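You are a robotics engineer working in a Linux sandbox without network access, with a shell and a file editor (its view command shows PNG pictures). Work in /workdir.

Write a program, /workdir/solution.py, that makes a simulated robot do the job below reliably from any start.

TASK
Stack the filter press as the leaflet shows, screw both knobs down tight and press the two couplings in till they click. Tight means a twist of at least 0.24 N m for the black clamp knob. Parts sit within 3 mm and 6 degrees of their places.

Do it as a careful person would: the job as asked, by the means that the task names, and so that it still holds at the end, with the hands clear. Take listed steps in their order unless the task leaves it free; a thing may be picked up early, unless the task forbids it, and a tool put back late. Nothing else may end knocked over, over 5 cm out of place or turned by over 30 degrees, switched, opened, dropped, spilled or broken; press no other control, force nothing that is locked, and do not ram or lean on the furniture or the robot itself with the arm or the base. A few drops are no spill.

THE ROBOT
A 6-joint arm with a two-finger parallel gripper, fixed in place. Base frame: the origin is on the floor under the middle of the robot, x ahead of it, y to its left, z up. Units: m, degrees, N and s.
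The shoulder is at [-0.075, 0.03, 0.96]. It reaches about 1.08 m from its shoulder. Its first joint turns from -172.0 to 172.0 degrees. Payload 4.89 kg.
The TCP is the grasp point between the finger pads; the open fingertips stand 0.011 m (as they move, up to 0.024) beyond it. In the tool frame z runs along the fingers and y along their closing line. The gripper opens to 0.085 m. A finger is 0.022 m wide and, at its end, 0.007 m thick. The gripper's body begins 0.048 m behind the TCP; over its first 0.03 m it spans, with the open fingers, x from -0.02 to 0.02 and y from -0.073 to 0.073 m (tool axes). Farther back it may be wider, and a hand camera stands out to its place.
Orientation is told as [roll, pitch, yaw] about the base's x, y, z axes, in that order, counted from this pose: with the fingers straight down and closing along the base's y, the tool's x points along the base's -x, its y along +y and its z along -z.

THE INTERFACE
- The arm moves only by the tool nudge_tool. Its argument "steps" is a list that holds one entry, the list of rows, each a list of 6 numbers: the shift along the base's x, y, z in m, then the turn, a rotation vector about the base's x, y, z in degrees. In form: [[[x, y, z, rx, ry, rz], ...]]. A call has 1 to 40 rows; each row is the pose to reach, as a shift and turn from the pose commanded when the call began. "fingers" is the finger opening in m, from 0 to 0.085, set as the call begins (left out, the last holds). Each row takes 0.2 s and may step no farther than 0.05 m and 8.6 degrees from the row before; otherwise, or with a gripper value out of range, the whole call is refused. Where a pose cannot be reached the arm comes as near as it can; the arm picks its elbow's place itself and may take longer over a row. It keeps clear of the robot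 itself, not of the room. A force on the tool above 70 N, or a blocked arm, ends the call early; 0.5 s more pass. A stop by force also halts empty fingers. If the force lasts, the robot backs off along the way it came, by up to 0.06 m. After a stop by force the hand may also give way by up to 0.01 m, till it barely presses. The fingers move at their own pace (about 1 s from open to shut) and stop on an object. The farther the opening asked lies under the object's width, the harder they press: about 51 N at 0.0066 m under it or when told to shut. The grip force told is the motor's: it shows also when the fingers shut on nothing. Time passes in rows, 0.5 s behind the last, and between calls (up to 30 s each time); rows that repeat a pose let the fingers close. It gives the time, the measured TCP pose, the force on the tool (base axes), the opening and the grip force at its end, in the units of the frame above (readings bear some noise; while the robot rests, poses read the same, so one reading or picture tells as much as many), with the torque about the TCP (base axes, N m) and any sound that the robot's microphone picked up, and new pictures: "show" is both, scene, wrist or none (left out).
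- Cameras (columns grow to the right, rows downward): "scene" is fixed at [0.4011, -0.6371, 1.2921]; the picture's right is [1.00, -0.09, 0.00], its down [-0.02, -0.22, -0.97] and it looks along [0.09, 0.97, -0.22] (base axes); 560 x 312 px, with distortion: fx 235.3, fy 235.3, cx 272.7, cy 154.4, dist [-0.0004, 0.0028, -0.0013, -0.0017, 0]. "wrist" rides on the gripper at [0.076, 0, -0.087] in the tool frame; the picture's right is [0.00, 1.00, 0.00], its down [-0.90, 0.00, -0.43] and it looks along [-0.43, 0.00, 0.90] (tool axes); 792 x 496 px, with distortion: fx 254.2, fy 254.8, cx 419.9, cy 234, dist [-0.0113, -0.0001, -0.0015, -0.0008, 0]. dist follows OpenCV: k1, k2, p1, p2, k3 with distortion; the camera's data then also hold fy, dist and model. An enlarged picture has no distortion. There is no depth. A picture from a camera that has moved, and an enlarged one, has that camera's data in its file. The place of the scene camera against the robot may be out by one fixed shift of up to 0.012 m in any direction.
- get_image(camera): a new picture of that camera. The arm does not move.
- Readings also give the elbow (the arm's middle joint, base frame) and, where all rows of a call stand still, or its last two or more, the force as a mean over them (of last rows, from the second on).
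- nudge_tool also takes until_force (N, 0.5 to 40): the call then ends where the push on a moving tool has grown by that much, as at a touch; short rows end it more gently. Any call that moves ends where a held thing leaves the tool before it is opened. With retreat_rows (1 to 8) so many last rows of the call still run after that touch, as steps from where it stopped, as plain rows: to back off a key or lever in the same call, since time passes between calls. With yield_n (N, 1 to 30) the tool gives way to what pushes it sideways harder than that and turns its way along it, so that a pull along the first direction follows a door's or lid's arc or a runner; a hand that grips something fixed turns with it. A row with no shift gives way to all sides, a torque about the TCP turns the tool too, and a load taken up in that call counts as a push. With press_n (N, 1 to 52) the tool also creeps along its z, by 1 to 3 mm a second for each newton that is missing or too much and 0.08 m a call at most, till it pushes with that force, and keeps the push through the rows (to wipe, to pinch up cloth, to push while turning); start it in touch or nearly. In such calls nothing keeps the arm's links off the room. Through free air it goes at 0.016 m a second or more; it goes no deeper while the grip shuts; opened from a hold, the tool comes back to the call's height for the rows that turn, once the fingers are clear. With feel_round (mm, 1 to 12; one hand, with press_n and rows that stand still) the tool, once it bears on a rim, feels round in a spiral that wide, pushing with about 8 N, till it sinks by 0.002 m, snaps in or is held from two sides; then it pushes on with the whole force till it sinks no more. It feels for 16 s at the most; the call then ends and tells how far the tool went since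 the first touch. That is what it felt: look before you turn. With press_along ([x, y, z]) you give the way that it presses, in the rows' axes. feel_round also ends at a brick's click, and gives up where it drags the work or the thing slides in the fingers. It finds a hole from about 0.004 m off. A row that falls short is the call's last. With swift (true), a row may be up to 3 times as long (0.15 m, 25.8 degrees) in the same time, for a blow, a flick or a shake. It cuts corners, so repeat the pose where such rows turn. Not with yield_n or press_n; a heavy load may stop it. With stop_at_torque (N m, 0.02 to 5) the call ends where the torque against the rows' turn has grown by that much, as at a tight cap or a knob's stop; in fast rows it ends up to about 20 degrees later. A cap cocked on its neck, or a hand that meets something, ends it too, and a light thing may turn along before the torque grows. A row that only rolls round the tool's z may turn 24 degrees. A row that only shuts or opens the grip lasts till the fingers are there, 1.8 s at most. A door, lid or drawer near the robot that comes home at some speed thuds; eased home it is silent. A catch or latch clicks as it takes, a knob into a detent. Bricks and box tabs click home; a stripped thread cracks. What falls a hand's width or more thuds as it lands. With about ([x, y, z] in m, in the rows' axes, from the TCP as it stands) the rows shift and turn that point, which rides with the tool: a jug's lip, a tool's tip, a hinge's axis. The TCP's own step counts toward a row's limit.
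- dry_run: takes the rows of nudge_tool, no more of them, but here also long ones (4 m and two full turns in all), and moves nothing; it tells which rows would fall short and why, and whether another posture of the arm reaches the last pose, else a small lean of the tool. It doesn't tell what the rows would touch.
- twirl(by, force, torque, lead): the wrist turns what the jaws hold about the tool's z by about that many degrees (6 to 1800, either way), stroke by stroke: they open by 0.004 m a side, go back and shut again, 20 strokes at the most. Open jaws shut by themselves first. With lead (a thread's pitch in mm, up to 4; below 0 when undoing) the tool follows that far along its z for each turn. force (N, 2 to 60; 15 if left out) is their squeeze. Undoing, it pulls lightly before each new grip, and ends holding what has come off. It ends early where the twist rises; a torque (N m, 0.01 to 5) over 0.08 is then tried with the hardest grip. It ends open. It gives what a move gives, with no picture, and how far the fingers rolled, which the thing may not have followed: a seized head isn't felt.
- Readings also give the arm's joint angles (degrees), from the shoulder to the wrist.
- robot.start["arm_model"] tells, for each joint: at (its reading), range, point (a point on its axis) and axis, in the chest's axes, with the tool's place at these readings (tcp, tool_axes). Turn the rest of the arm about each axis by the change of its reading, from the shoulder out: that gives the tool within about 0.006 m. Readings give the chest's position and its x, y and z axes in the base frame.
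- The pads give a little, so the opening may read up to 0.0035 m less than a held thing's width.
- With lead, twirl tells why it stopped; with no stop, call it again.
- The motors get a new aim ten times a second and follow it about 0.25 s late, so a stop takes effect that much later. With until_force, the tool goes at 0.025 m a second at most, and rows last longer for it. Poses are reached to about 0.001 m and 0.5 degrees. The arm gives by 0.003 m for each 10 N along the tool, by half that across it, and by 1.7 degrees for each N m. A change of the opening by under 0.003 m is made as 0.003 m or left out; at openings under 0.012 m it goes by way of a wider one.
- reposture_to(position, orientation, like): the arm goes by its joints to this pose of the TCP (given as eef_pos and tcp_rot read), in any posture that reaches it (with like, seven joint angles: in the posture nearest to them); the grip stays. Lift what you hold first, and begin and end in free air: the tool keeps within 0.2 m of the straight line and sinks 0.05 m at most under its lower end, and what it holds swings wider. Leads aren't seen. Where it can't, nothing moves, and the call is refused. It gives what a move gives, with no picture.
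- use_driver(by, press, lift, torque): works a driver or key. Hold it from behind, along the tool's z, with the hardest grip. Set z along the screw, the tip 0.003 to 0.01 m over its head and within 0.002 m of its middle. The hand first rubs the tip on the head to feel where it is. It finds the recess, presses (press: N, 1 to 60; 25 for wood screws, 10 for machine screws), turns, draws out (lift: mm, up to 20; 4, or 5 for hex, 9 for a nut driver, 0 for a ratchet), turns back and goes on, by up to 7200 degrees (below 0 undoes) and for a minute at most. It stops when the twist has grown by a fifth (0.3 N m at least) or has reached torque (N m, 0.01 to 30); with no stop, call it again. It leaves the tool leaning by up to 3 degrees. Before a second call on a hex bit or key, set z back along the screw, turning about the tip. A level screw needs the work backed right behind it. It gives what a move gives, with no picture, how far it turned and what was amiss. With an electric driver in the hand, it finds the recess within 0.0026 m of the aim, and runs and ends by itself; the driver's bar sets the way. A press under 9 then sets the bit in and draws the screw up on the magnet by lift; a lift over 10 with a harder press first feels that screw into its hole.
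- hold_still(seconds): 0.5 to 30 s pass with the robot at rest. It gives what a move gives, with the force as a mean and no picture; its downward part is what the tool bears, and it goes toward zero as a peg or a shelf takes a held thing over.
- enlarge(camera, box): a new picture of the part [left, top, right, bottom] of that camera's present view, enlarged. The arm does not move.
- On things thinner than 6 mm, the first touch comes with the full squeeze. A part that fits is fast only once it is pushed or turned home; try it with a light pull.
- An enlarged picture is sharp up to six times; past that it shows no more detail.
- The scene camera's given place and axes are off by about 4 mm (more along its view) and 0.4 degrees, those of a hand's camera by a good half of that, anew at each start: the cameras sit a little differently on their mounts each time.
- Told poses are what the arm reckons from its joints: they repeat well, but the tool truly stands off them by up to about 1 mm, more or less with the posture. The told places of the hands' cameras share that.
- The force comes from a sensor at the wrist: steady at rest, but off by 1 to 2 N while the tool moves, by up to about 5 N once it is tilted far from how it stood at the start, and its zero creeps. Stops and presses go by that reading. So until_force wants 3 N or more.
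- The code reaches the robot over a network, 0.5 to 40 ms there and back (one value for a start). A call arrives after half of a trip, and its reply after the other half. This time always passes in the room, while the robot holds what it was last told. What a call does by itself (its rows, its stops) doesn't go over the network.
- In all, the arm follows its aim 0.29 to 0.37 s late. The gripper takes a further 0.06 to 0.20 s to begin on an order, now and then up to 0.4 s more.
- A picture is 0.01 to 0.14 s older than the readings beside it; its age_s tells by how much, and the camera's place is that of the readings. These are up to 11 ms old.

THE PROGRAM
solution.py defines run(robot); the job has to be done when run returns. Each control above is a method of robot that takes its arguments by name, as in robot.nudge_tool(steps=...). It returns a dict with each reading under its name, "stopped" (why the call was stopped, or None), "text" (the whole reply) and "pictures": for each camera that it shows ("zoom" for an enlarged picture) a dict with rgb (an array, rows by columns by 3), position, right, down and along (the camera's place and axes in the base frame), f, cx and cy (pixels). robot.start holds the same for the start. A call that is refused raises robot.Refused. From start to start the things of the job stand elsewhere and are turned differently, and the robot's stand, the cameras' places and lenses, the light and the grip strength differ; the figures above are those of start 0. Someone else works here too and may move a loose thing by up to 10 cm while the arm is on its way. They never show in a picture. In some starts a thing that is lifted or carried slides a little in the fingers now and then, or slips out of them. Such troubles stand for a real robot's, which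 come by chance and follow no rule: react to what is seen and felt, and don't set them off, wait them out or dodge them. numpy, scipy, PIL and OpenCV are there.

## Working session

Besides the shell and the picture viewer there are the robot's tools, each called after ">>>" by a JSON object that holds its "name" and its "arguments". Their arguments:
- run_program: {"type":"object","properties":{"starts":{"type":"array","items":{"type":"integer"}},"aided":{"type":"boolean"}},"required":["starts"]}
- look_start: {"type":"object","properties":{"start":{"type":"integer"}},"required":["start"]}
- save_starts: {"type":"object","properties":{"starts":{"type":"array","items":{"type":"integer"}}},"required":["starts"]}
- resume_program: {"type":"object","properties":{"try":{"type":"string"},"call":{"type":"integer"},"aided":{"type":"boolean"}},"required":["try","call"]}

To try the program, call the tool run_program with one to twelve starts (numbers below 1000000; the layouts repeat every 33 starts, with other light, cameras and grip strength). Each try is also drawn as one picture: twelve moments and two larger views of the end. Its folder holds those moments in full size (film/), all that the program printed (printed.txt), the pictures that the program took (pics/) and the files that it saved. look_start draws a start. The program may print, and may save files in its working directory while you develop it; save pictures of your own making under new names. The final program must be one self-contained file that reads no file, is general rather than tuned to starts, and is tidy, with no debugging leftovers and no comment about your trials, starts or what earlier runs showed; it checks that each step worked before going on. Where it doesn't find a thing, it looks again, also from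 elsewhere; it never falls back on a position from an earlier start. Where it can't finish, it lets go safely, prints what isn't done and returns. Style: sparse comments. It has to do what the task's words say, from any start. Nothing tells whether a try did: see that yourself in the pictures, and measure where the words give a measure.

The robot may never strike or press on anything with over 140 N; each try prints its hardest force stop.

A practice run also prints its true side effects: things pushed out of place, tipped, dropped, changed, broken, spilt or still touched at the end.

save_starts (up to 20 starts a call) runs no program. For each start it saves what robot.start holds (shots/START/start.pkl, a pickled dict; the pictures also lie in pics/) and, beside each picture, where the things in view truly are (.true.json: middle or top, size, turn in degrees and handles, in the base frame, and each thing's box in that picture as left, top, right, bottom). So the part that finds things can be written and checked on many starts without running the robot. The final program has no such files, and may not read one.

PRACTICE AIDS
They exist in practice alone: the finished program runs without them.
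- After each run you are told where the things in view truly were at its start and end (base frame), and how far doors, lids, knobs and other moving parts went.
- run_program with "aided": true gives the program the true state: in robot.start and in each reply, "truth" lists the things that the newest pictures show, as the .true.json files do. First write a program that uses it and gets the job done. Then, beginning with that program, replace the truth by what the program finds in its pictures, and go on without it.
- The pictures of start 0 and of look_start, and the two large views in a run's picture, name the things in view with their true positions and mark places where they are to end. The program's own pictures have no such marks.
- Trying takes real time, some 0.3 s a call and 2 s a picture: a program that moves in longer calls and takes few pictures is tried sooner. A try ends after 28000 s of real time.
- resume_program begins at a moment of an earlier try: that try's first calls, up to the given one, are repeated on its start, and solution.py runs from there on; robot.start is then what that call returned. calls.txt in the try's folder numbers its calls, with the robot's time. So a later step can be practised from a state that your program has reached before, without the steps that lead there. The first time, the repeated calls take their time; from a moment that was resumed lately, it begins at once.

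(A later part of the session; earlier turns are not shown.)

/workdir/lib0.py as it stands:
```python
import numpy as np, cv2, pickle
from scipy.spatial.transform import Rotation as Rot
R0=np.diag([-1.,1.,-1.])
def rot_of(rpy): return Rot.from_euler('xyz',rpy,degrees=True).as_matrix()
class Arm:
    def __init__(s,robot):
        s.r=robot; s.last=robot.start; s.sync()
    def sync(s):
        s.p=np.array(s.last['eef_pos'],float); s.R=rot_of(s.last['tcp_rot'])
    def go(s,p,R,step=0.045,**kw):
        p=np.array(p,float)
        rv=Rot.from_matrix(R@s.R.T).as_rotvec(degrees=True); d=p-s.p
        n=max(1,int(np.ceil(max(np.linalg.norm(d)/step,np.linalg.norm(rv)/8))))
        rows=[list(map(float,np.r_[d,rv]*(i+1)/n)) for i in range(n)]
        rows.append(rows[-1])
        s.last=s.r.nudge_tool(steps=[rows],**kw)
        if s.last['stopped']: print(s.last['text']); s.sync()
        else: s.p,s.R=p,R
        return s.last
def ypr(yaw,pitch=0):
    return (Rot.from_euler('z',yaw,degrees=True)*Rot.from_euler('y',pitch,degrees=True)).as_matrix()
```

>>> {"name": "run_program", "arguments": {"starts": [2]}}

```text
start 2: the program ran to its end; ended at 5 s after 6 calls; force stops 0; side effects: none; picture: runs/005_start2/film.png
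truly, at the start (base frame, m): blue drain plate middle [0.491, -0.125, 0.745], turned 109.0 degrees; white filter pad middle [0.699, -0.336, 0.756], turned -94.0 degrees; yellow spacer frame middle [0.455, 0.151, 0.745], turned -5.0 degrees; blue drain plate middle [0.479, 0.006, 0.745], turned 176.0 degrees; black filter pad middle [0.789, -0.342, 0.756], turned -94.0 degrees; yellow spacer frame middle [0.667, 0.165, 0.745], turned -95.0 degrees; blue drain plate middle [0.793, 0.009, 0.745], turned -118.0 degrees; brown filter pad middle [0.61, -0.33, 0.756], turned -94.0 degrees; yellow spacer frame middle [0.854, 0.149, 0.745], turned 176.0 degrees; steel head plate middle [0.603, -0.491, 0.747], turned 99.0 degrees; white sleeve middle [0.529, -0.262, 0.751], turned 174.0 degrees; white sleeve middle [0.668, -0.474, 0.751], turned -35.0 degrees; black clamp knob middle [0.839, -0.207, 0.75], turned -168.0 degrees; black clamp knob middle [0.721, -0.48, 0.75], turned 21.0 degrees; red inlet coupling middle [0.486, -0.22, 0.748], turned -73.0 degrees; green outlet coupling middle [0.698, 0.054, 0.748], turned 32.0 degrees
truly, at the end (base frame, m): blue drain plate middle [0.491, -0.125, 0.745], turned 109.0 degrees; white filter pad middle [0.699, -0.336, 0.756], turned -94.0 degrees; blue drain plate middle [0.479, 0.006, 0.745], turned 176.0 degrees; black filter pad middle [0.789, -0.342, 0.756], turned -94.0 degrees; yellow spacer frame middle [0.667, 0.165, 0.745], turned -95.0 degrees; blue drain plate middle [0.793, 0.009, 0.745], turned -118.0 degrees; brown filter pad middle [0.61, -0.33, 0.756], turned -94.0 degrees; yellow spacer frame middle [0.854, 0.149, 0.745], turned 176.0 degrees; steel head plate middle [0.603, -0.491, 0.747], turned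 99.0 degrees; white sleeve middle [0.529, -0.262, 0.751], turned 174.0 degrees; white sleeve middle [0.668, -0.474, 0.751], turned -35.0 degrees; black clamp knob middle [0.839, -0.207, 0.75], turned -168.0 degrees; black clamp knob middle [0.721, -0.48, 0.75], turned 21.0 degrees; red inlet coupling middle [0.486, -0.22, 0.748], turned -73.0 degrees; green outlet coupling middle [0.698, 0.054, 0.748], turned 32.0 degrees; filter press base middle [0.711, -0.16, 0.817], turned -90.0 degrees
t: 4.5
eef_pos: [0.7599, -0.1499, 1.03]
tcp_rot: [0.4, -61.7, -4.6]
ft_force: [0.0, -1.0, 3.1]
torque: [0.05, 0.32, 0.16]
opening: 0.0852
grasp_force: 0.1
joint angles: [-30.8, 23.8, 0.0, 113.8, 196.5, 66.8, -13.2]
elbow: [0.2111, -0.082, 1.3491]
joints allow a turn about the tool's z of: [180.0, -160.0]
chest position: [-0.0, -0.0001, 0.96]
chest axes: [[1.0, 0.0, 0.0], [0.0, 1.0, 0.0], [0.0, 0.0, 1.0]]
```

```bash
cd /workdir; ls runs/005_start2 . 
```

```text
.:
lib0.py
pics
runs
shots
solution.py
start0
tmp

runs/005_start2:
calls.txt
film
film.png
leaf.png
pics
printed.txt
solution.py
```

View /workdir/runs/005_start2/leaf.png

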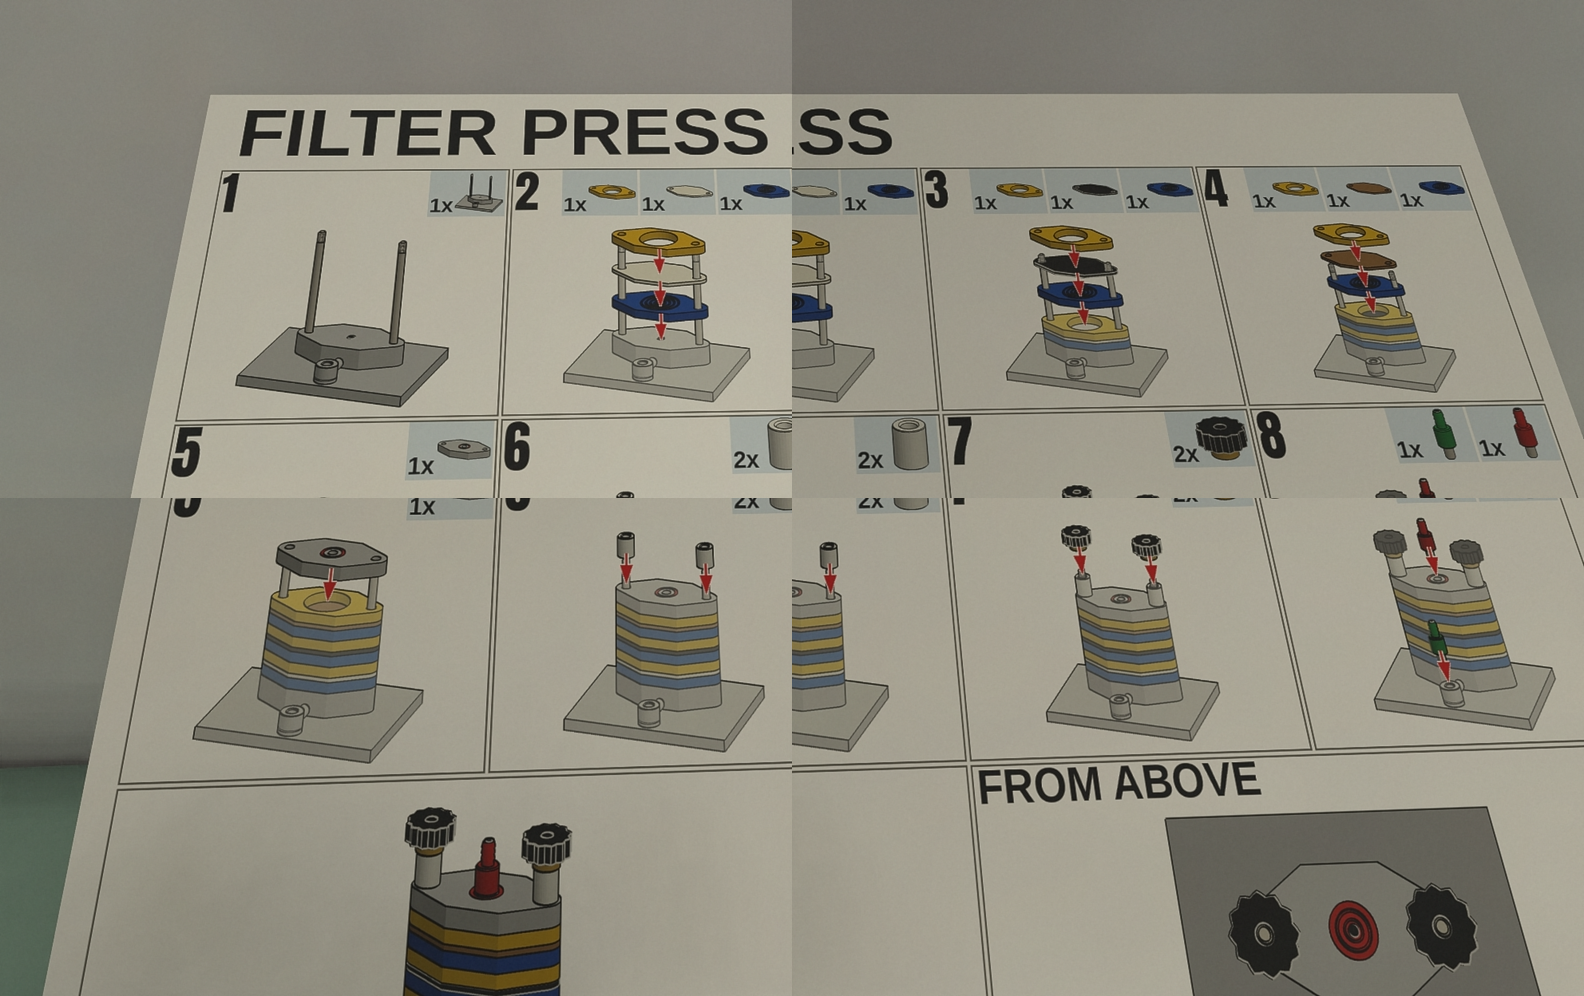

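```bash
cd /workdir; cat > tmp/stat.py <<'E'
import pickle,cv2,numpy as np,json,collections
tl=collections.Counter(); 
L=collections.defaultdict(list)
for s in range(33):
    T={}
    for c in('scene','wrist'):
        for t in json.load(open(f'shots/{s}/pics/000_{c}.true.json'))['things']:
            T[(t['name'],tuple(t['centre']))]=t
    T=list(T.values())
    for t in T: tl[(t['name'],t['tilt'],tuple(t['size']),tuple(t['foot_top_z']),tuple(k for k in t if k not in('name','centre','size','yaw','tilt','foot_top_z','box')))]+=1
    w=[t for t in T if 'white filter' in t['name']][0]
    a=np.radians(w['yaw']+90); R=np.array([[np.cos(a),np.sin(a)],[-np.sin(a),np.cos(a)]])
    for t in T: L[t['name']].append(R@(np.array(t['centre'][:2])-w['centre'][:2]))
    P=np.array([t['centre'][:2] for t in T]); D=np.linalg.norm(P[:,None]-P[None],axis=2)+np.eye(len(P))
    i,j=np.unravel_index(D.argmin(),D.shape)
    print(s,round(D.min(),3),T[i]['name'],T[j]['name'],'reach',np.linalg.norm(P-[0.06,0],axis=1).min().round(2),np.linalg.norm(P-[0.06,0],axis=1).max().round(2))
for k,v in tl.items(): print(k,v)
for k,v in L.items(): v=np.array(v); print(k,v.min(0).round(3),v.max(0).round(3))
E
python3 tmp/stat.py
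```

```text
0 0.085 black filter pad black clamp knob reach 0.51 1.01
1 0.08 white sleeve white sleeve reach 0.49 1.02
2 0.053 white sleeve black clamp knob reach 0.42 0.82
3 0.09 white filter pad brown filter pad reach 0.59 1.02
4 0.086 white sleeve green outlet coupling reach 0.54 0.97
5 0.076 black clamp knob black clamp knob reach 0.6 1.03
6 0.076 red inlet coupling green outlet coupling reach 0.53 1.04
7 0.071 blue drain plate red inlet coupling reach 0.45 0.94
8 0.06 white sleeve black clamp knob reach 0.53 0.94
9 0.068 white sleeve red inlet coupling reach 0.55 1.01
10 0.073 steel head plate white sleeve reach 0.49 0.97
11 0.069 yellow spacer frame red inlet coupling reach 0.48 1.07
12 0.076 black clamp knob green outlet coupling reach 0.48 0.93
13 0.073 black clamp knob red inlet coupling reach 0.51 0.93
14 0.089 white filter pad white sleeve reach 0.52 1.03
15 0.082 black clamp knob green outlet coupling reach 0.47 0.88
16 0.08 blue drain plate red inlet coupling reach 0.44 1.03
17 0.06 white sleeve black clamp knob reach 0.42 1.0
18 0.063 white sleeve black clamp knob reach 0.45 0.97
19 0.056 white sleeve black clamp knob reach 0.56 1.05
20 0.09 white filter pad black filter pad reach 0.59 0.99
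21 0.08 blue drain plate yellow spacer frame reach 0.56 1.03
22 0.065 brown filter pad white sleeve reach 0.43 0.97
23 0.09 white filter pad black filter pad reach 0.47 0.98
24 0.077 red inlet coupling green outlet coupling reach 0.46 0.98
25 0.069 black clamp knob red inlet coupling reach 0.51 0.95
26 0.063 white sleeve green outlet coupling reach 0.49 1.04
27 0.055 white sleeve black clamp knob reach 0.52 1.03
28 0.079 white sleeve black clamp knob reach 0.42 0.95
29 0.082 white sleeve black clamp knob reach 0.47 0.99
30 0.061 green outlet coupling coupling block reach 0.4 0.86
31 0.09 white filter pad black filter pad reach 0.53 1.01
32 0.089 blue drain plate blue drain plate reach 0.37 0.98
('blue drain plate', 0, (0.114, 0.056, 0.01), (0.74, 0.75), ()) 99
('white filter pad', 0, (0.114, 0.056, 0.004), (0.754, 0.758), ()) 33
('yellow spacer frame', 0, (0.114, 0.056, 0.01), (0.74, 0.75), ()) 99
('black filter pad', 0, (0.114, 0.056, 0.004), (0.754, 0.758), ()) 33
('brown filter pad', 0, (0.114, 0.056, 0.004), (0.754, 0.758), ()) 33
('steel head plate', 0, (0.114, 0.056, 0.014), (0.74, 0.754), ()) 33
('white sleeve', 0, (0.018, 0.018, 0.022), (0.74, 0.762), ()) 61
('black clamp knob', 0, (0.036, 0.036, 0.021), (0.74, 0.761), ()) 64
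('red inlet coupling', 90, (0.017, 0.017, 0.046), (0.738, 0.759), ()) 32
('green outlet coupling', 90, (0.017, 0.017, 0.046), (0.738, 0.759), ()) 30
('coupling block', 0, (0.1, 0.036, 0.018), (0.74, 0.758), ()) 3
('green outlet coupling', 90, (0.017, 0.017, 0.046), (0.736, 0.76), ()) 1
blue drain plate [-0.259  0.146] [0.24  0.594]
white filter pad [0. 0.] [0. 0.]
yellow spacer frame [-0.311  0.206] [0.373 0.649]
black filter pad [ 0.089 -0.001] [0.091 0.001]
brown filter pad [-0.091 -0.001] [-0.089  0.001]
steel head plate [-0.281 -0.216] [0.191 0.136]
white sleeve [-0.284 -0.22 ] [0.233 0.216]
black clamp knob [-0.287 -0.231] [0.33  0.233]
red inlet coupling [-0.261 -0.157] [0.19 0.4 ]
green outlet coupling [-0.209 -0.101] [0.125 0.506]
coupling block [-0.134  0.174] [-0.106  0.198]
```

```bash
cd /workdir; cat > tmp/stat2.py <<'E'
import pickle,cv2,numpy as np,json,collections
for s in range(33):
    T={}
    for c in('scene','wrist'):
        for t in json.load(open(f'shots/{s}/pics/000_{c}.true.json'))['things']:
            T[(t['name'],tuple(t['centre']))]=t
    T=list(T.values())
    w=[t for t in T if 'white filter' in t['name']][0]
    a=np.radians(w['yaw']+90); R=np.array([[np.cos(a),np.sin(a)],[-np.sin(a),np.cos(a)]])
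    pr=np.array(w['centre'][:2])+R.T@[0,0.177]
    out=[]
    for t in T:
        v=np.array(t['centre'][:2])-[0.06,0]; r=np.linalg.norm(v)
        if r>0.91:
            rel=(t['yaw']-np.degrees(np.arctan2(v[1],v[0]))+90)%180-90
            n=t['name'].split(); out.append(f"{n[0][:3]}{n[-1][:3]} {r:.2f}"+(f"/{rel:.0f}" if t['size'][0]>0.1 or 'coup' in t['name'] else ''))
    print(s,'press',np.linalg.norm(pr-[0.06,0]).round(2),'|',', '.join(out))
d=pickle.load(open(f'shots/1/start.pkl','rb')); print(d['arm_model'])
E
python3 tmp/stat2.py
```

```text
0 press 0.66 | yelfra 1.01/-51, whisle 0.91
1 press 0.64 | blakno 1.02
2 press 0.67 | 
3 press 0.84 | blupla 0.92/77, yelfra 1.02/-23
4 press 0.76 | yelfra 0.97/-7, blakno 0.94
5 press 0.81 | blapad 0.93/-75, blupla 0.98/27, whisle 0.92, whisle 1.03
6 press 0.73 | yelfra 0.98/-14, whisle 0.96, blakno 1.04
7 press 0.63 | stepla 0.94/80
8 press 0.75 | yelfra 0.94/84, blakno 0.92
9 press 0.74 | yelfra 0.96/32, blakno 1.01
10 press 0.77 | yelfra 0.97/-78
11 press 0.72 | whisle 0.98, blakno 1.07
12 press 0.7 | whisle 0.92, blakno 0.93
13 press 0.7 | yelfra 0.93/-33
14 press 0.73 | yelfra 0.93/89, yelfra 1.03/-89, whisle 0.96, blakno 0.97
15 press 0.64 | 
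16 press 0.74 | whisle 1.03, blakno 0.92
17 press 0.59 | yelfra 1.00/-4
18 press 0.68 | blakno 0.97
19 press 0.8 | blapad 0.94/-68, yelfra 0.94/-30, whisle 1.05, blakno 0.97
20 press 0.76 | yelfra 0.99/90, blakno 0.96
21 press 0.82 | blapad 0.91/-84, yelfra 0.91/67, yelfra 1.03/10, blakno 1.01
22 press 0.71 | yelfra 0.93/40, blakno 0.97
23 press 0.63 | yelfra 0.98/-90
24 press 0.67 | yelfra 0.95/60, blakno 0.98, blakno 0.96
25 press 0.76 | whisle 0.91, blakno 0.95
26 press 0.77 | yelfra 0.96/-66, whisle 1.04
27 press 0.76 | blupla 1.02/64, yelfra 0.93/54, blakno 1.03
28 press 0.66 | whisle 0.95
29 press 0.71 | yelfra 0.99/38, blakno 0.94
30 press 0.65 | 
31 press 0.74 | yelfra 0.96/41, blakno 1.01, redcou 0.93/5
32 press 0.67 | blakno 0.98
{'at': [-15.2, 0.56, 0.0, 104.71, 105.3, 90.02, -15.2], 'range': [[-170.0, 170.0], [-95.0, 112.0], [0.0, 0.0], [2.0, 164.0], [-66.0, 273.0], [-170.0, 170.0], [-175.0, 175.0]], 'point': [[0.06, 0.0, 0.0], [0.0962, 0.1332, 0.0], [0.0962, 0.1332, 0.0], [0.0658, 0.0057, 0.425], [0.4307, -0.0935, 0.3217], [0.464, 0.0291, 0.3217], [0.5606, 0.0028, 0.2218]], 'axis': [[0.0, 0.0, 1.0], [0.2621, 0.965, 0.0], [0.0, 0.0, 0.0], [0.2621, 0.965, 0.0], [-0.2621, -0.965, 0.0], [-0.965, 0.2621, -0.0005], [0.0004, -0.0005, -1.0]], 'slides': [False, False, False, False, False, False, False], 'tcp': [0.5606, 0.0028, 0.0797], 'tool_axes': [[-1.0, 0.0, -0.0004], [0.0, 1.0, -0.0005], [0.0004, -0.0005, -1.0]]}
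```

```bash
cd /workdir; cat >> lib0.py <<'E'
def proj(c,P):
    d=np.asarray(P,float)-c['position']; z=d@c['along']
    x=d@c['right']/z; y=d@c['down']/z
    if 'dist' in c:
        k1,k2,p1,p2,k3=c['dist']; r2=x*x+y*y; k=1+k1*r2+k2*r2*r2+k3*r2**3
        x,y=x*k+2*p1*x*y+p2*(r2+2*x*x), y*k+p1*(r2+2*y*y)+2*p2*x*y
    return np.stack([c['cx']+c['f']*x,c['cy']+c.get('fy',c['f'])*y],-1)
def zoom_at(robot,c,P,half):
    u,v=proj(c,P); h=c['f']*half/((np.array(P)-c['position'])@c['along']); h=max(h,42); w=h*1.597
    return robot.enlarge(camera='wrist',box=[int(u-w),int(v-h),int(u+w),int(v+h)])['pictures']['zoom']
E
cat lib0.py > solution.py; cat >> solution.py <<'E'
def run(robot):
    a=Arm(robot); out={}
    def shot(name,P,yaw,pitch,dist,half):
        R=ypr(yaw,pitch); T=R@R0
        ax=T@np.array([-0.2,0,0.98]); cam=np.array(P)-ax*dist
        p=cam-T@np.array([0.076,0,-0.087])
        a.go([a.p[0],a.p[1],max(a.p[2],0.95)],a.R); a.go([p[0],p[1],max(p[2],0.95)],R)
        r=a.go(p,R,show='wrist'); c=r['pictures']['wrist']
        out[name]=(c,zoom_at(robot,c,P,half))
    shot('yellow',[0.667,0.165,0.75],-5,11.5,0.18,0.04)
    shot('blue',[0.479,0.006,0.75],86,11.5,0.18,0.04)
    shot('green',[0.698,0.054,0.748],-58,11.5,0.16,0.02)
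    shot('greenside',[0.698,0.054,0.748],32,-25,0.16,0.02)
    shot('red',[0.486,-0.22,0.748],17,11.5,0.16,0.02)
    shot('head',[0.603,-0.491,0.754],9,11.5,0.18,0.04)
    shot('pad',[0.61,-0.33,0.758],-4,11.5,0.18,0.04)
    shot('padside',[0.61,-0.33,0.758],-4,-40,0.2,0.04)
    shot('knobside',[0.721,-0.48,0.75],-70,-40,0.18,0.02)
    shot('knob',[0.721,-0.48,0.76],-30,11.5,0.16,0.02)
    shot('sleeve',[0.529,-0.262,0.76],-30,0,0.16,0.02)
    shot('press',[0.69,-0.16,0.77],0,11.5,0.28,0.07)
    shot('pressside',[0.711,-0.16,0.82],0,-50,0.3,0.09)
    c=out['pressside'][0]
    out['rod']=(c,zoom_at(robot,c,[0.711,-0.115,0.88],0.01))
    out['socket']=(c,zoom_at(robot,c,[0.66,-0.16,0.76],0.01))
    shot('block',[0.59,-0.16,0.758],0,11.5,0.18,0.04)
    pickle.dump(out,open('close.pkl','wb'))
E
python3 - <<'E'
E
```

```text
(no output)
```

>>> {"name": "run_program", "arguments": {"starts": [2], "aided": true}}

```text
start 2: the program ran to its end; ended at 81 s after 58 calls; force stops 0; side effects: none; picture: runs/006_start2/film.png
truly, at the start (base frame, m): blue drain plate middle [0.491, -0.125, 0.745], turned 109.0 degrees; white filter pad middle [0.699, -0.336, 0.756], turned -94.0 degrees; yellow spacer frame middle [0.455, 0.151, 0.745], turned -5.0 degrees; blue drain plate middle [0.479, 0.006, 0.745], turned 176.0 degrees; black filter pad middle [0.789, -0.342, 0.756], turned -94.0 degrees; yellow spacer frame middle [0.667, 0.165, 0.745], turned -95.0 degrees; blue drain plate middle [0.793, 0.009, 0.745], turned -118.0 degrees; brown filter pad middle [0.61, -0.33, 0.756], turned -94.0 degrees; yellow spacer frame middle [0.854, 0.149, 0.745], turned 176.0 degrees; steel head plate middle [0.603, -0.491, 0.747], turned 99.0 degrees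; white sleeve middle [0.529, -0.262, 0.751], turned 174.0 degrees; white sleeve middle [0.668, -0.474, 0.751], turned -35.0 degrees; black clamp knob middle [0.839, -0.207, 0.75], turned -168.0 degrees; black clamp knob middle [0.721, -0.48, 0.75], turned 21.0 degrees; red inlet coupling middle [0.486, -0.22, 0.748], turned -73.0 degrees; green outlet coupling middle [0.698, 0.054, 0.748], turned 32.0 degrees
truly, at the end (base frame, m): blue drain plate middle [0.491, -0.125, 0.745], turned 109.0 degrees; white filter pad middle [0.699, -0.336, 0.756], turned -94.0 degrees; yellow spacer frame middle [0.455, 0.151, 0.745], turned -5.0 degrees; blue drain plate middle [0.479, 0.006, 0.745], turned 176.0 degrees; black filter pad middle [0.789, -0.342, 0.756], turned -94.0 degrees; yellow spacer frame middle [0.667, 0.165, 0.745], turned -95.0 degrees; blue drain plate middle [0.793, 0.009, 0.745], turned -118.0 degrees; brown filter pad middle [0.61, -0.33, 0.756], turned -94.0 degrees; yellow spacer frame middle [0.854, 0.149, 0.745], turned 176.0 degrees; steel head plate middle [0.603, -0.491, 0.747], turned 99.0 degrees; white sleeve middle [0.529, -0.262, 0.751], turned 174.0 degrees; white sleeve middle [0.668, -0.474, 0.751], turned -35.0 degrees; black clamp knob middle [0.839, -0.207, 0.75], turned -168.0 degrees; black clamp knob middle [0.721, -0.48, 0.75], turned 21.0 degrees; red inlet coupling middle [0.486, -0.22, 0.748], turned -73.0 degrees; green outlet coupling middle [0.698, 0.054, 0.748], turned 32.0 degrees
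```

```bash
cd /workdir; cat > tmp/v.py <<'E'
import pickle,cv2,numpy as np
o=pickle.load(open('runs/006_start2/close.pkl','rb'))
ks=list(o)
ims=[]
for k in ks:
    a=o[k][1]['rgb']; a=cv2.resize(a,(480,300),interpolation=cv2.INTER_AREA)
    if 'side' in k or k in('rod','socket'): a=a[::-1,::-1].copy()
    cv2.putText(a,k,(5,20),0,0.6,(255,255,0),1); ims.append(a)
cv2.imwrite('tmp/m.png',np.vstack([np.hstack(ims[i:i+4]) for i in range(0,16,4)])[:,:,::-1])
E
python3 tmp/v.py
```

```text
(no output)
```

View /workdir/tmp/m.png

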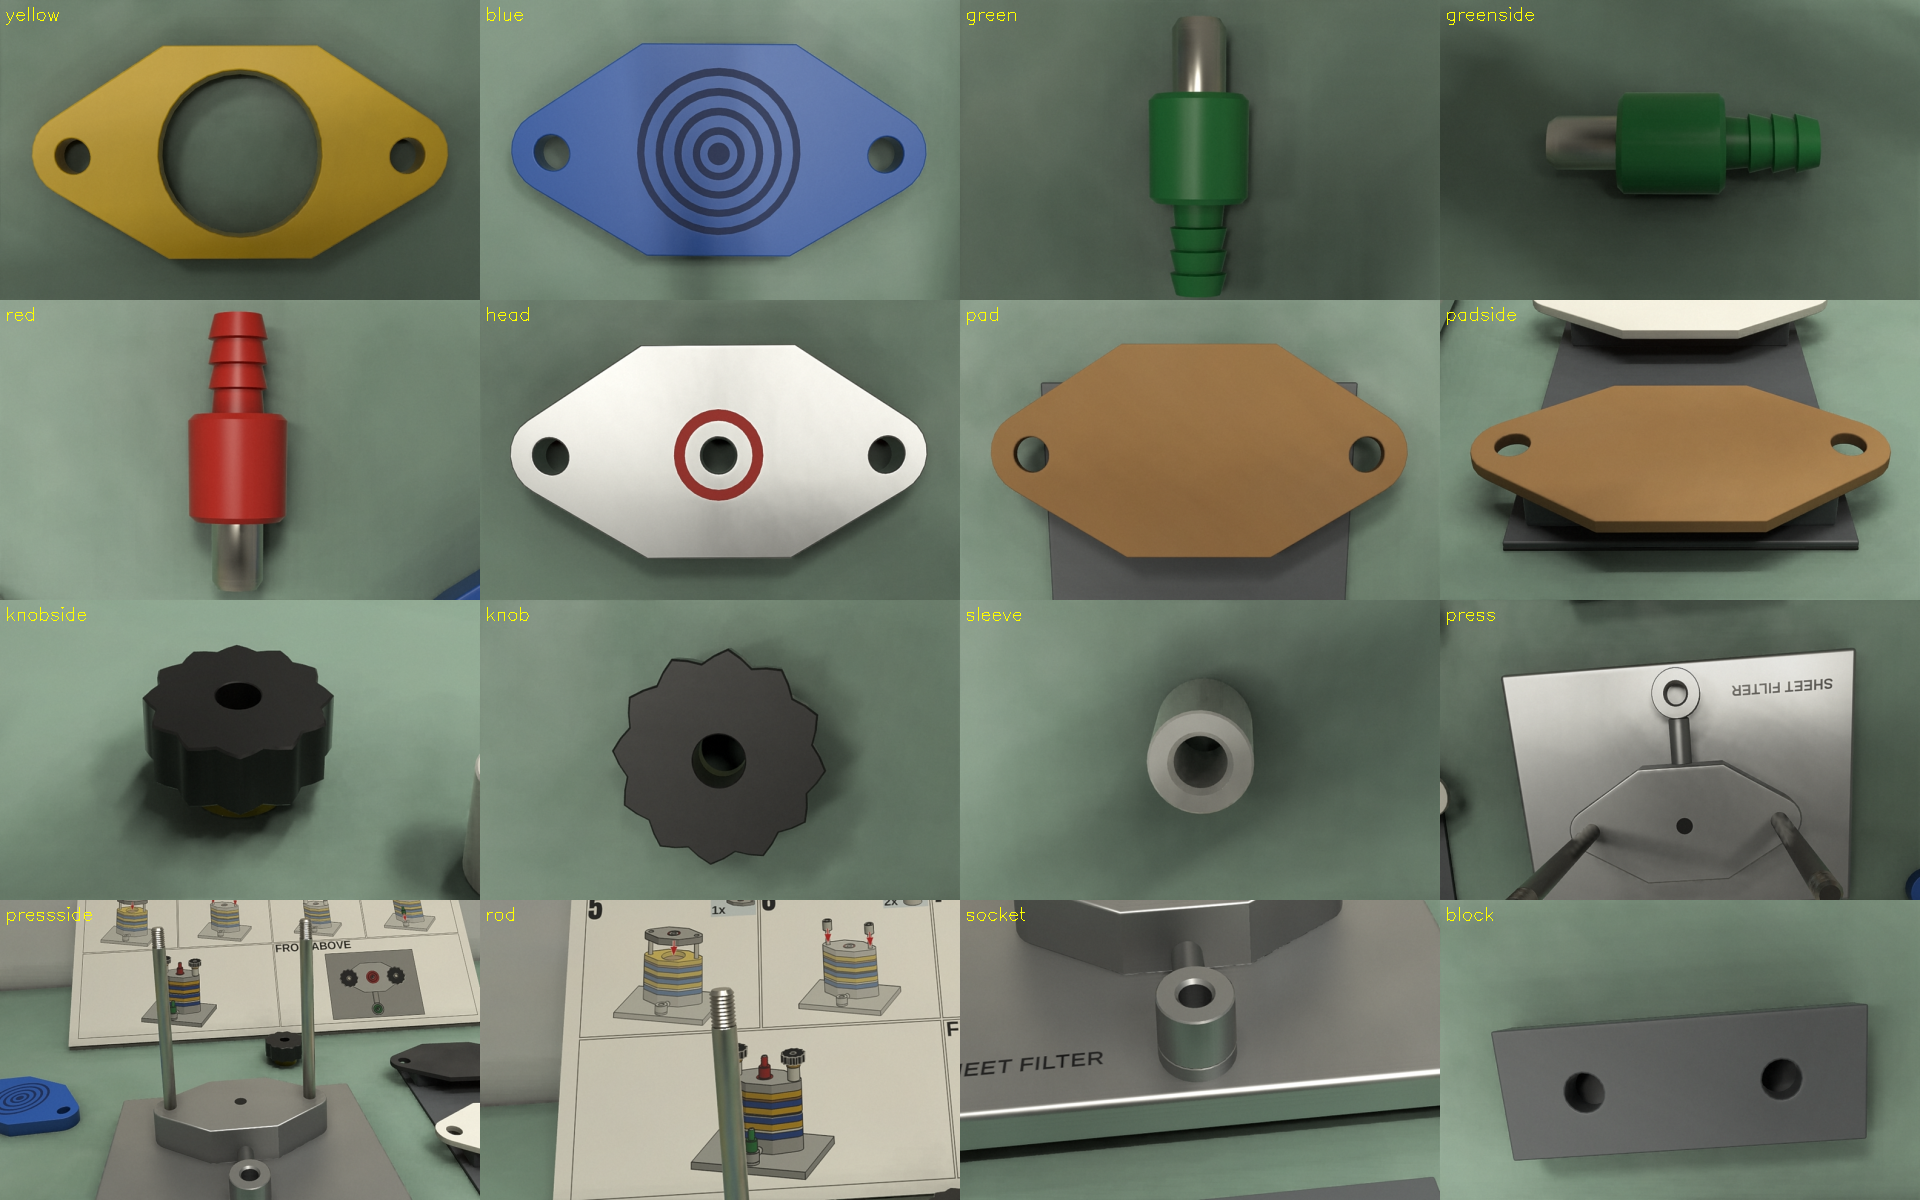

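```bash
cd /workdir; cat > tmp/meas.py <<'E'
import pickle,cv2,numpy as np,sys
sys.path.insert(0,'.')
from lib0 import *
o=pickle.load(open('runs/006_start2/close.pkl','rb'))
def rect(c,P,ex,ey,hw,hh,res,grid=0.01):
    xs=np.arange(-hw,hw,res); ys=np.arange(hh,-hh,-res)
    G=np.array(P)+xs[None,:,None]*np.array(ex)+ys[:,None,None]*np.array(ey)
    uv=proj(c,G).astype(np.float32)
    a=cv2.remap(c['rgb'],uv[...,0],uv[...,1],cv2.INTER_CUBIC)
    b=a.copy()
    for x in np.arange(-0.2,0.2,grid):
        u=int(round((x+hw)/res)); cv2.line(b,(u,0),(u,2000),(255,0,0) if abs(x)<1e-6 else (0,255,255),1)
        u=int(round((hh-x)/res)); cv2.line(b,(0,u),(2000,u),(255,0,0) if abs(x)<1e-6 else (0,255,255),1)
    return cv2.addWeighted(a,0.7,b,0.3,0)
def ax(y):
    y=np.radians(y); return [np.cos(y),np.sin(y),0],[-np.sin(y),np.cos(y),0]
if __name__=='__main__':
    A=rect(o['head'][1],[0.603,-0.491,0.754],*ax(99),0.06,0.035,0.000125)
    B=rect(o['green'][1],[0.698,0.054,0.7485],*ax(122),0.03,0.0175,0.0000625,0.005)
    C=rect(o['knob'][1],[0.721,-0.48,0.761],*ax(21),0.03,0.021,0.0000625,0.005)
    D=rect(o['yellow'][1],[0.667,0.165,0.75],*ax(-95),0.06,0.042,0.000125)
    cv2.imwrite('tmp/m.png',np.vstack([np.hstack([A[:560,:960],B[:560,:960]]),np.hstack([D[:672,:960],C[:672,:960]])])[:,:,::-1])
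E
python3 tmp/meas.py
```

```text
(no output)
```

View /workdir/tmp/m.png

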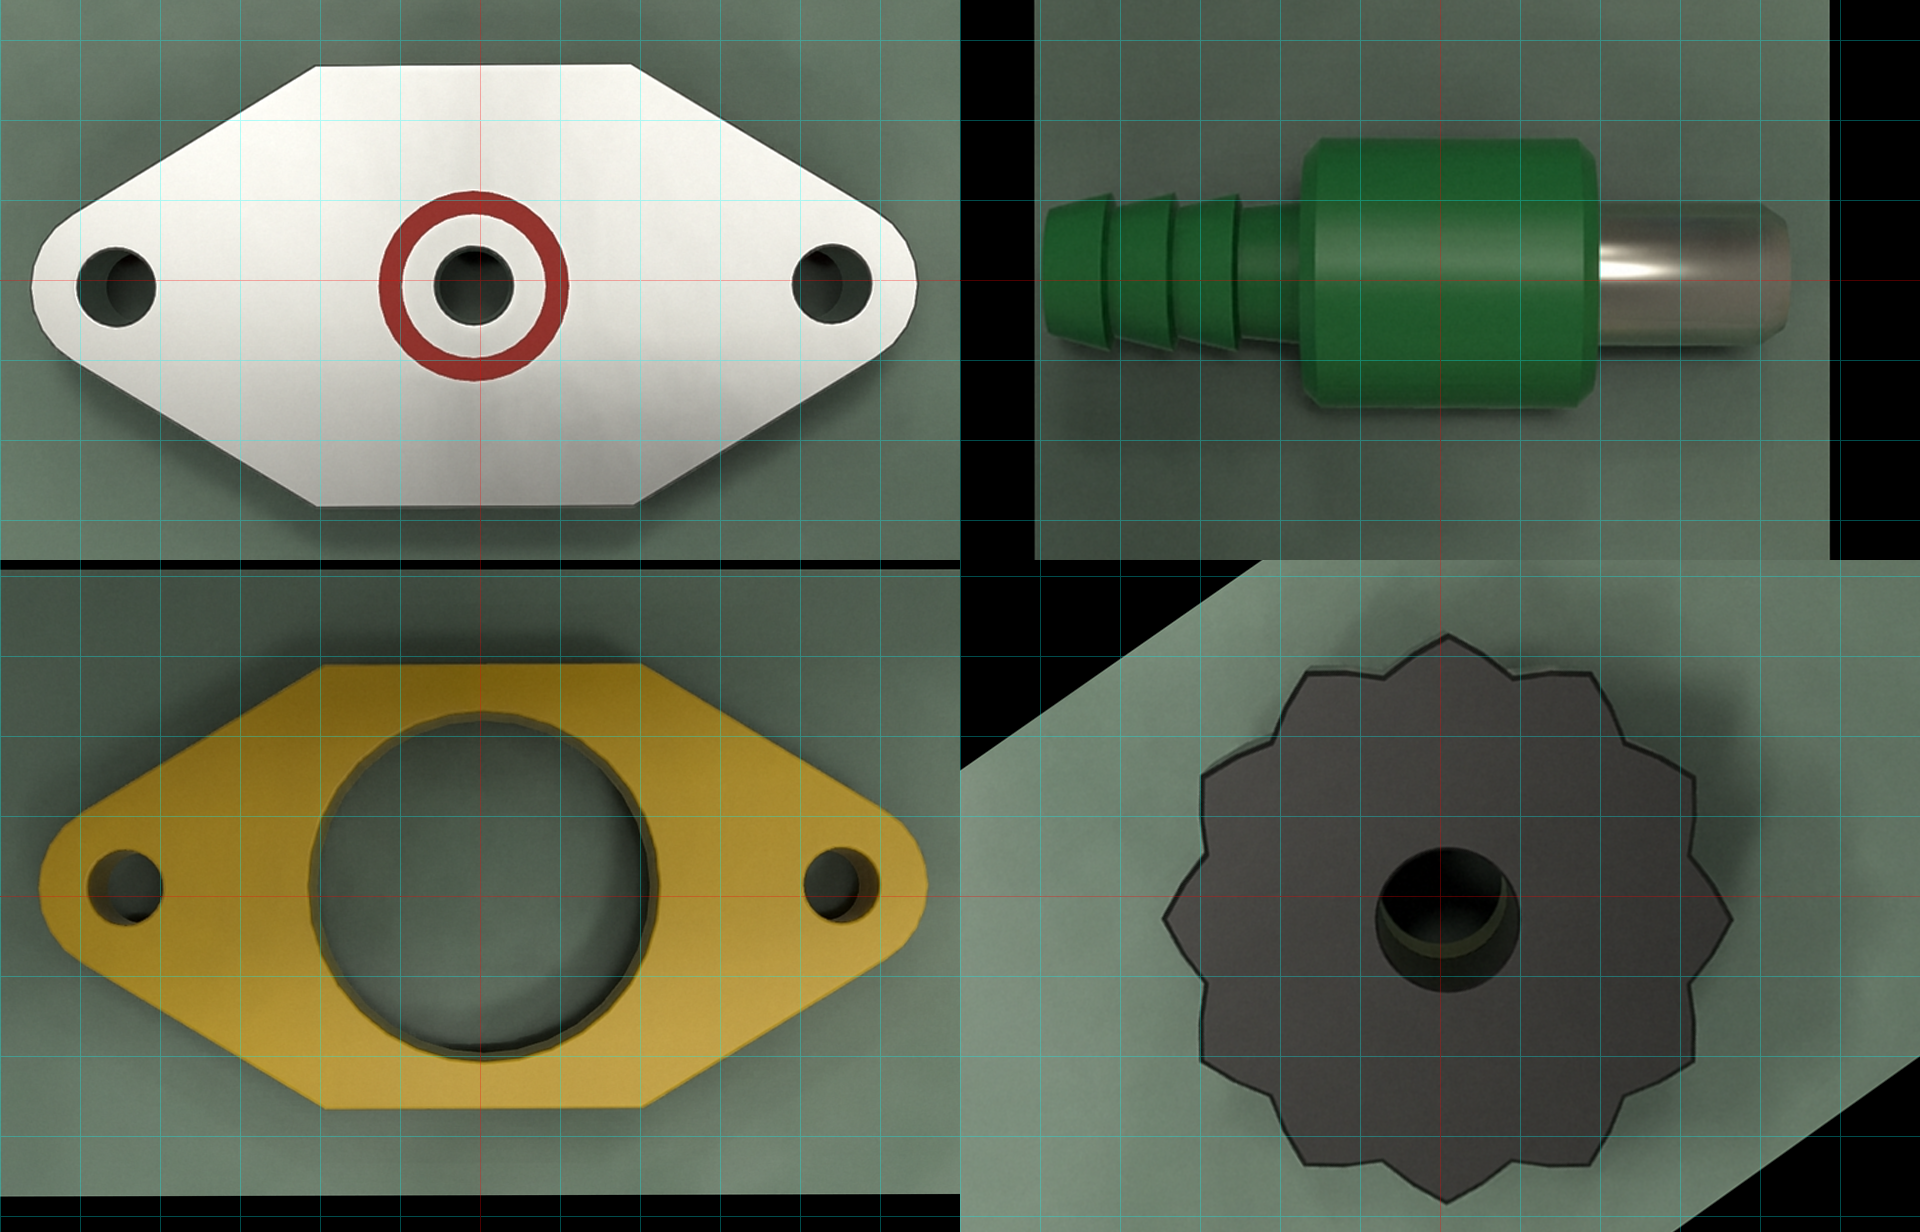

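```bash
cd /workdir; cat lib0.py > solution.py; cat >> solution.py <<'E'
def run(robot):
    a=Arm(robot); out={}
    def shot(name,P,yaw,pitch,dist,half):
        R=ypr(yaw,pitch); T=R@R0
        ax=T@np.array([-0.2,0,0.98]); cam=np.array(P)-ax*dist
        p=cam-T@np.array([0.076,0,-0.087])
        a.go([a.p[0],a.p[1],max(a.p[2],0.95)],a.R); a.go([p[0],p[1],max(p[2],0.95)],R)
        r=a.go(p,R,show='wrist'); c=r['pictures']['wrist']
        out[name]=(c,zoom_at(robot,c,P,half),{k:v for k,v in r.items() if k!='pictures'})
    B=[0.491,-0.125,0.75]
    for i,(y,p,d) in enumerate([(-100,11,0.18),(-40,0,0.2),(19,11,0.16),(19,11,0.3),(19,-30,0.2),(80,11,0.18),(130,-15,0.2)]):
        shot(f'b{i}',B,y,p,d,0.055)
    B=[0.70,-0.16,0.81]
    for i,(y,p,d) in enumerate([(90,-20,0.3),(45,-40,0.3),(0,-50,0.3),(0,-15,0.28),(0,11,0.26),(-45,-40,0.3),(-90,-20,0.3)]):
        shot(f'p{i}',B,y,p,d,0.09)
    pickle.dump(out,open('close.pkl','wb'))
E
```

```text
(no output)
```

>>> {"name": "run_program", "arguments": {"starts": [2], "aided": true}}

```text
start 2: the program ran to its end; ended at 69 s after 56 calls; force stops 0; side effects: none; picture: runs/007_start2/film.png
truly, at the start (base frame, m): blue drain plate middle [0.491, -0.125, 0.745], turned 109.0 degrees; white filter pad middle [0.699, -0.336, 0.756], turned -94.0 degrees; yellow spacer frame middle [0.455, 0.151, 0.745], turned -5.0 degrees; blue drain plate middle [0.479, 0.006, 0.745], turned 176.0 degrees; black filter pad middle [0.789, -0.342, 0.756], turned -94.0 degrees; yellow spacer frame middle [0.667, 0.165, 0.745], turned -95.0 degrees; blue drain plate middle [0.793, 0.009, 0.745], turned -118.0 degrees; brown filter pad middle [0.61, -0.33, 0.756], turned -94.0 degrees; yellow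 spacer frame middle [0.854, 0.149, 0.745], turned 176.0 degrees; steel head plate middle [0.603, -0.491, 0.747], turned 99.0 degrees; white sleeve middle [0.529, -0.262, 0.751], turned 174.0 degrees; white sleeve middle [0.668, -0.474, 0.751], turned -35.0 degrees; black clamp knob middle [0.839, -0.207, 0.75], turned -168.0 degrees; black clamp knob middle [0.721, -0.48, 0.75], turned 21.0 degrees; red inlet coupling middle [0.486, -0.22, 0.748], turned -73.0 degrees; green outlet coupling middle [0.698, 0.054, 0.748], turned 32.0 degrees
truly, at the end (base frame, m): blue drain plate middle [0.491, -0.125, 0.745], turned 109.0 degrees; white filter pad middle [0.699, -0.336, 0.756], turned -94.0 degrees; yellow spacer frame middle [0.455, 0.151, 0.745], turned -5.0 degrees; blue drain plate middle [0.479, 0.006, 0.745], turned 176.0 degrees; black filter pad middle [0.789, -0.342, 0.756], turned -94.0 degrees; yellow spacer frame middle [0.667, 0.165, 0.745], turned -95.0 degrees; blue drain plate middle [0.793, 0.009, 0.745], turned -118.0 degrees; brown filter pad middle [0.61, -0.33, 0.756], turned -94.0 degrees; yellow spacer frame middle [0.854, 0.149, 0.745], turned 176.0 degrees; steel head plate middle [0.603, -0.491, 0.747], turned 99.0 degrees; white sleeve middle [0.529, -0.262, 0.751], turned 174.0 degrees; white sleeve middle [0.668, -0.474, 0.751], turned -35.0 degrees; black clamp knob middle [0.839, -0.207, 0.75], turned -168.0 degrees; black clamp knob middle [0.721, -0.48, 0.75], turned 21.0 degrees; red inlet coupling middle [0.486, -0.22, 0.748], turned -73.0 degrees; green outlet coupling middle [0.698, 0.054, 0.748], turned 32.0 degrees
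```

```bash
cd /workdir; cat > tmp/v.py <<'E'
import pickle,cv2,numpy as np
o=pickle.load(open('runs/007_start2/close.pkl','rb'))
ks=[k for k in o if k[0]=='p']+['b4']
ims=[]
for k in ks:
    a=o[k][1]['rgb']; a=cv2.resize(a,(480,300),interpolation=cv2.INTER_AREA)
    cv2.putText(a,k,(5,20),0,0.6,(255,255,0),1); ims.append(a)
for s in (3,6,9,12,15,18,21,24):
    ims.append(cv2.resize(pickle.load(open(f'shots/{s}/start.pkl','rb'))['pictures']['wrist']['rgb'],(480,300),interpolation=cv2.INTER_AREA))
cv2.imwrite('tmp/m.png',np.vstack([np.hstack(ims[i:i+4]) for i in range(0,16,4)])[:,:,::-1])
print(o['b0'][2].keys()); print(o['b0'][2]['truth'][:2])
E
python3 tmp/v.py
```

```text
dict_keys(['stopped', 'text', 't', 'eef_pos', 'tcp_rot', 'ft_force', 'torque', 'opening', 'grasp_force', 'joint angles', 'elbow', "joints allow a turn about the tool's z of", 'chest position', 'chest axes', 'truth'])
[{'name': 'blue drain plate', 'centre': [0.491, -0.125, 0.745], 'size': [0.114, 0.056, 0.01], 'yaw': 109.0, 'tilt': 0, 'foot_top_z': [0.74, 0.75]}, {'name': 'white filter pad', 'centre': [0.699, -0.336, 0.756], 'size': [0.114, 0.056, 0.004], 'yaw': -94.0, 'tilt': 0, 'foot_top_z': [0.754, 0.758]}]
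```

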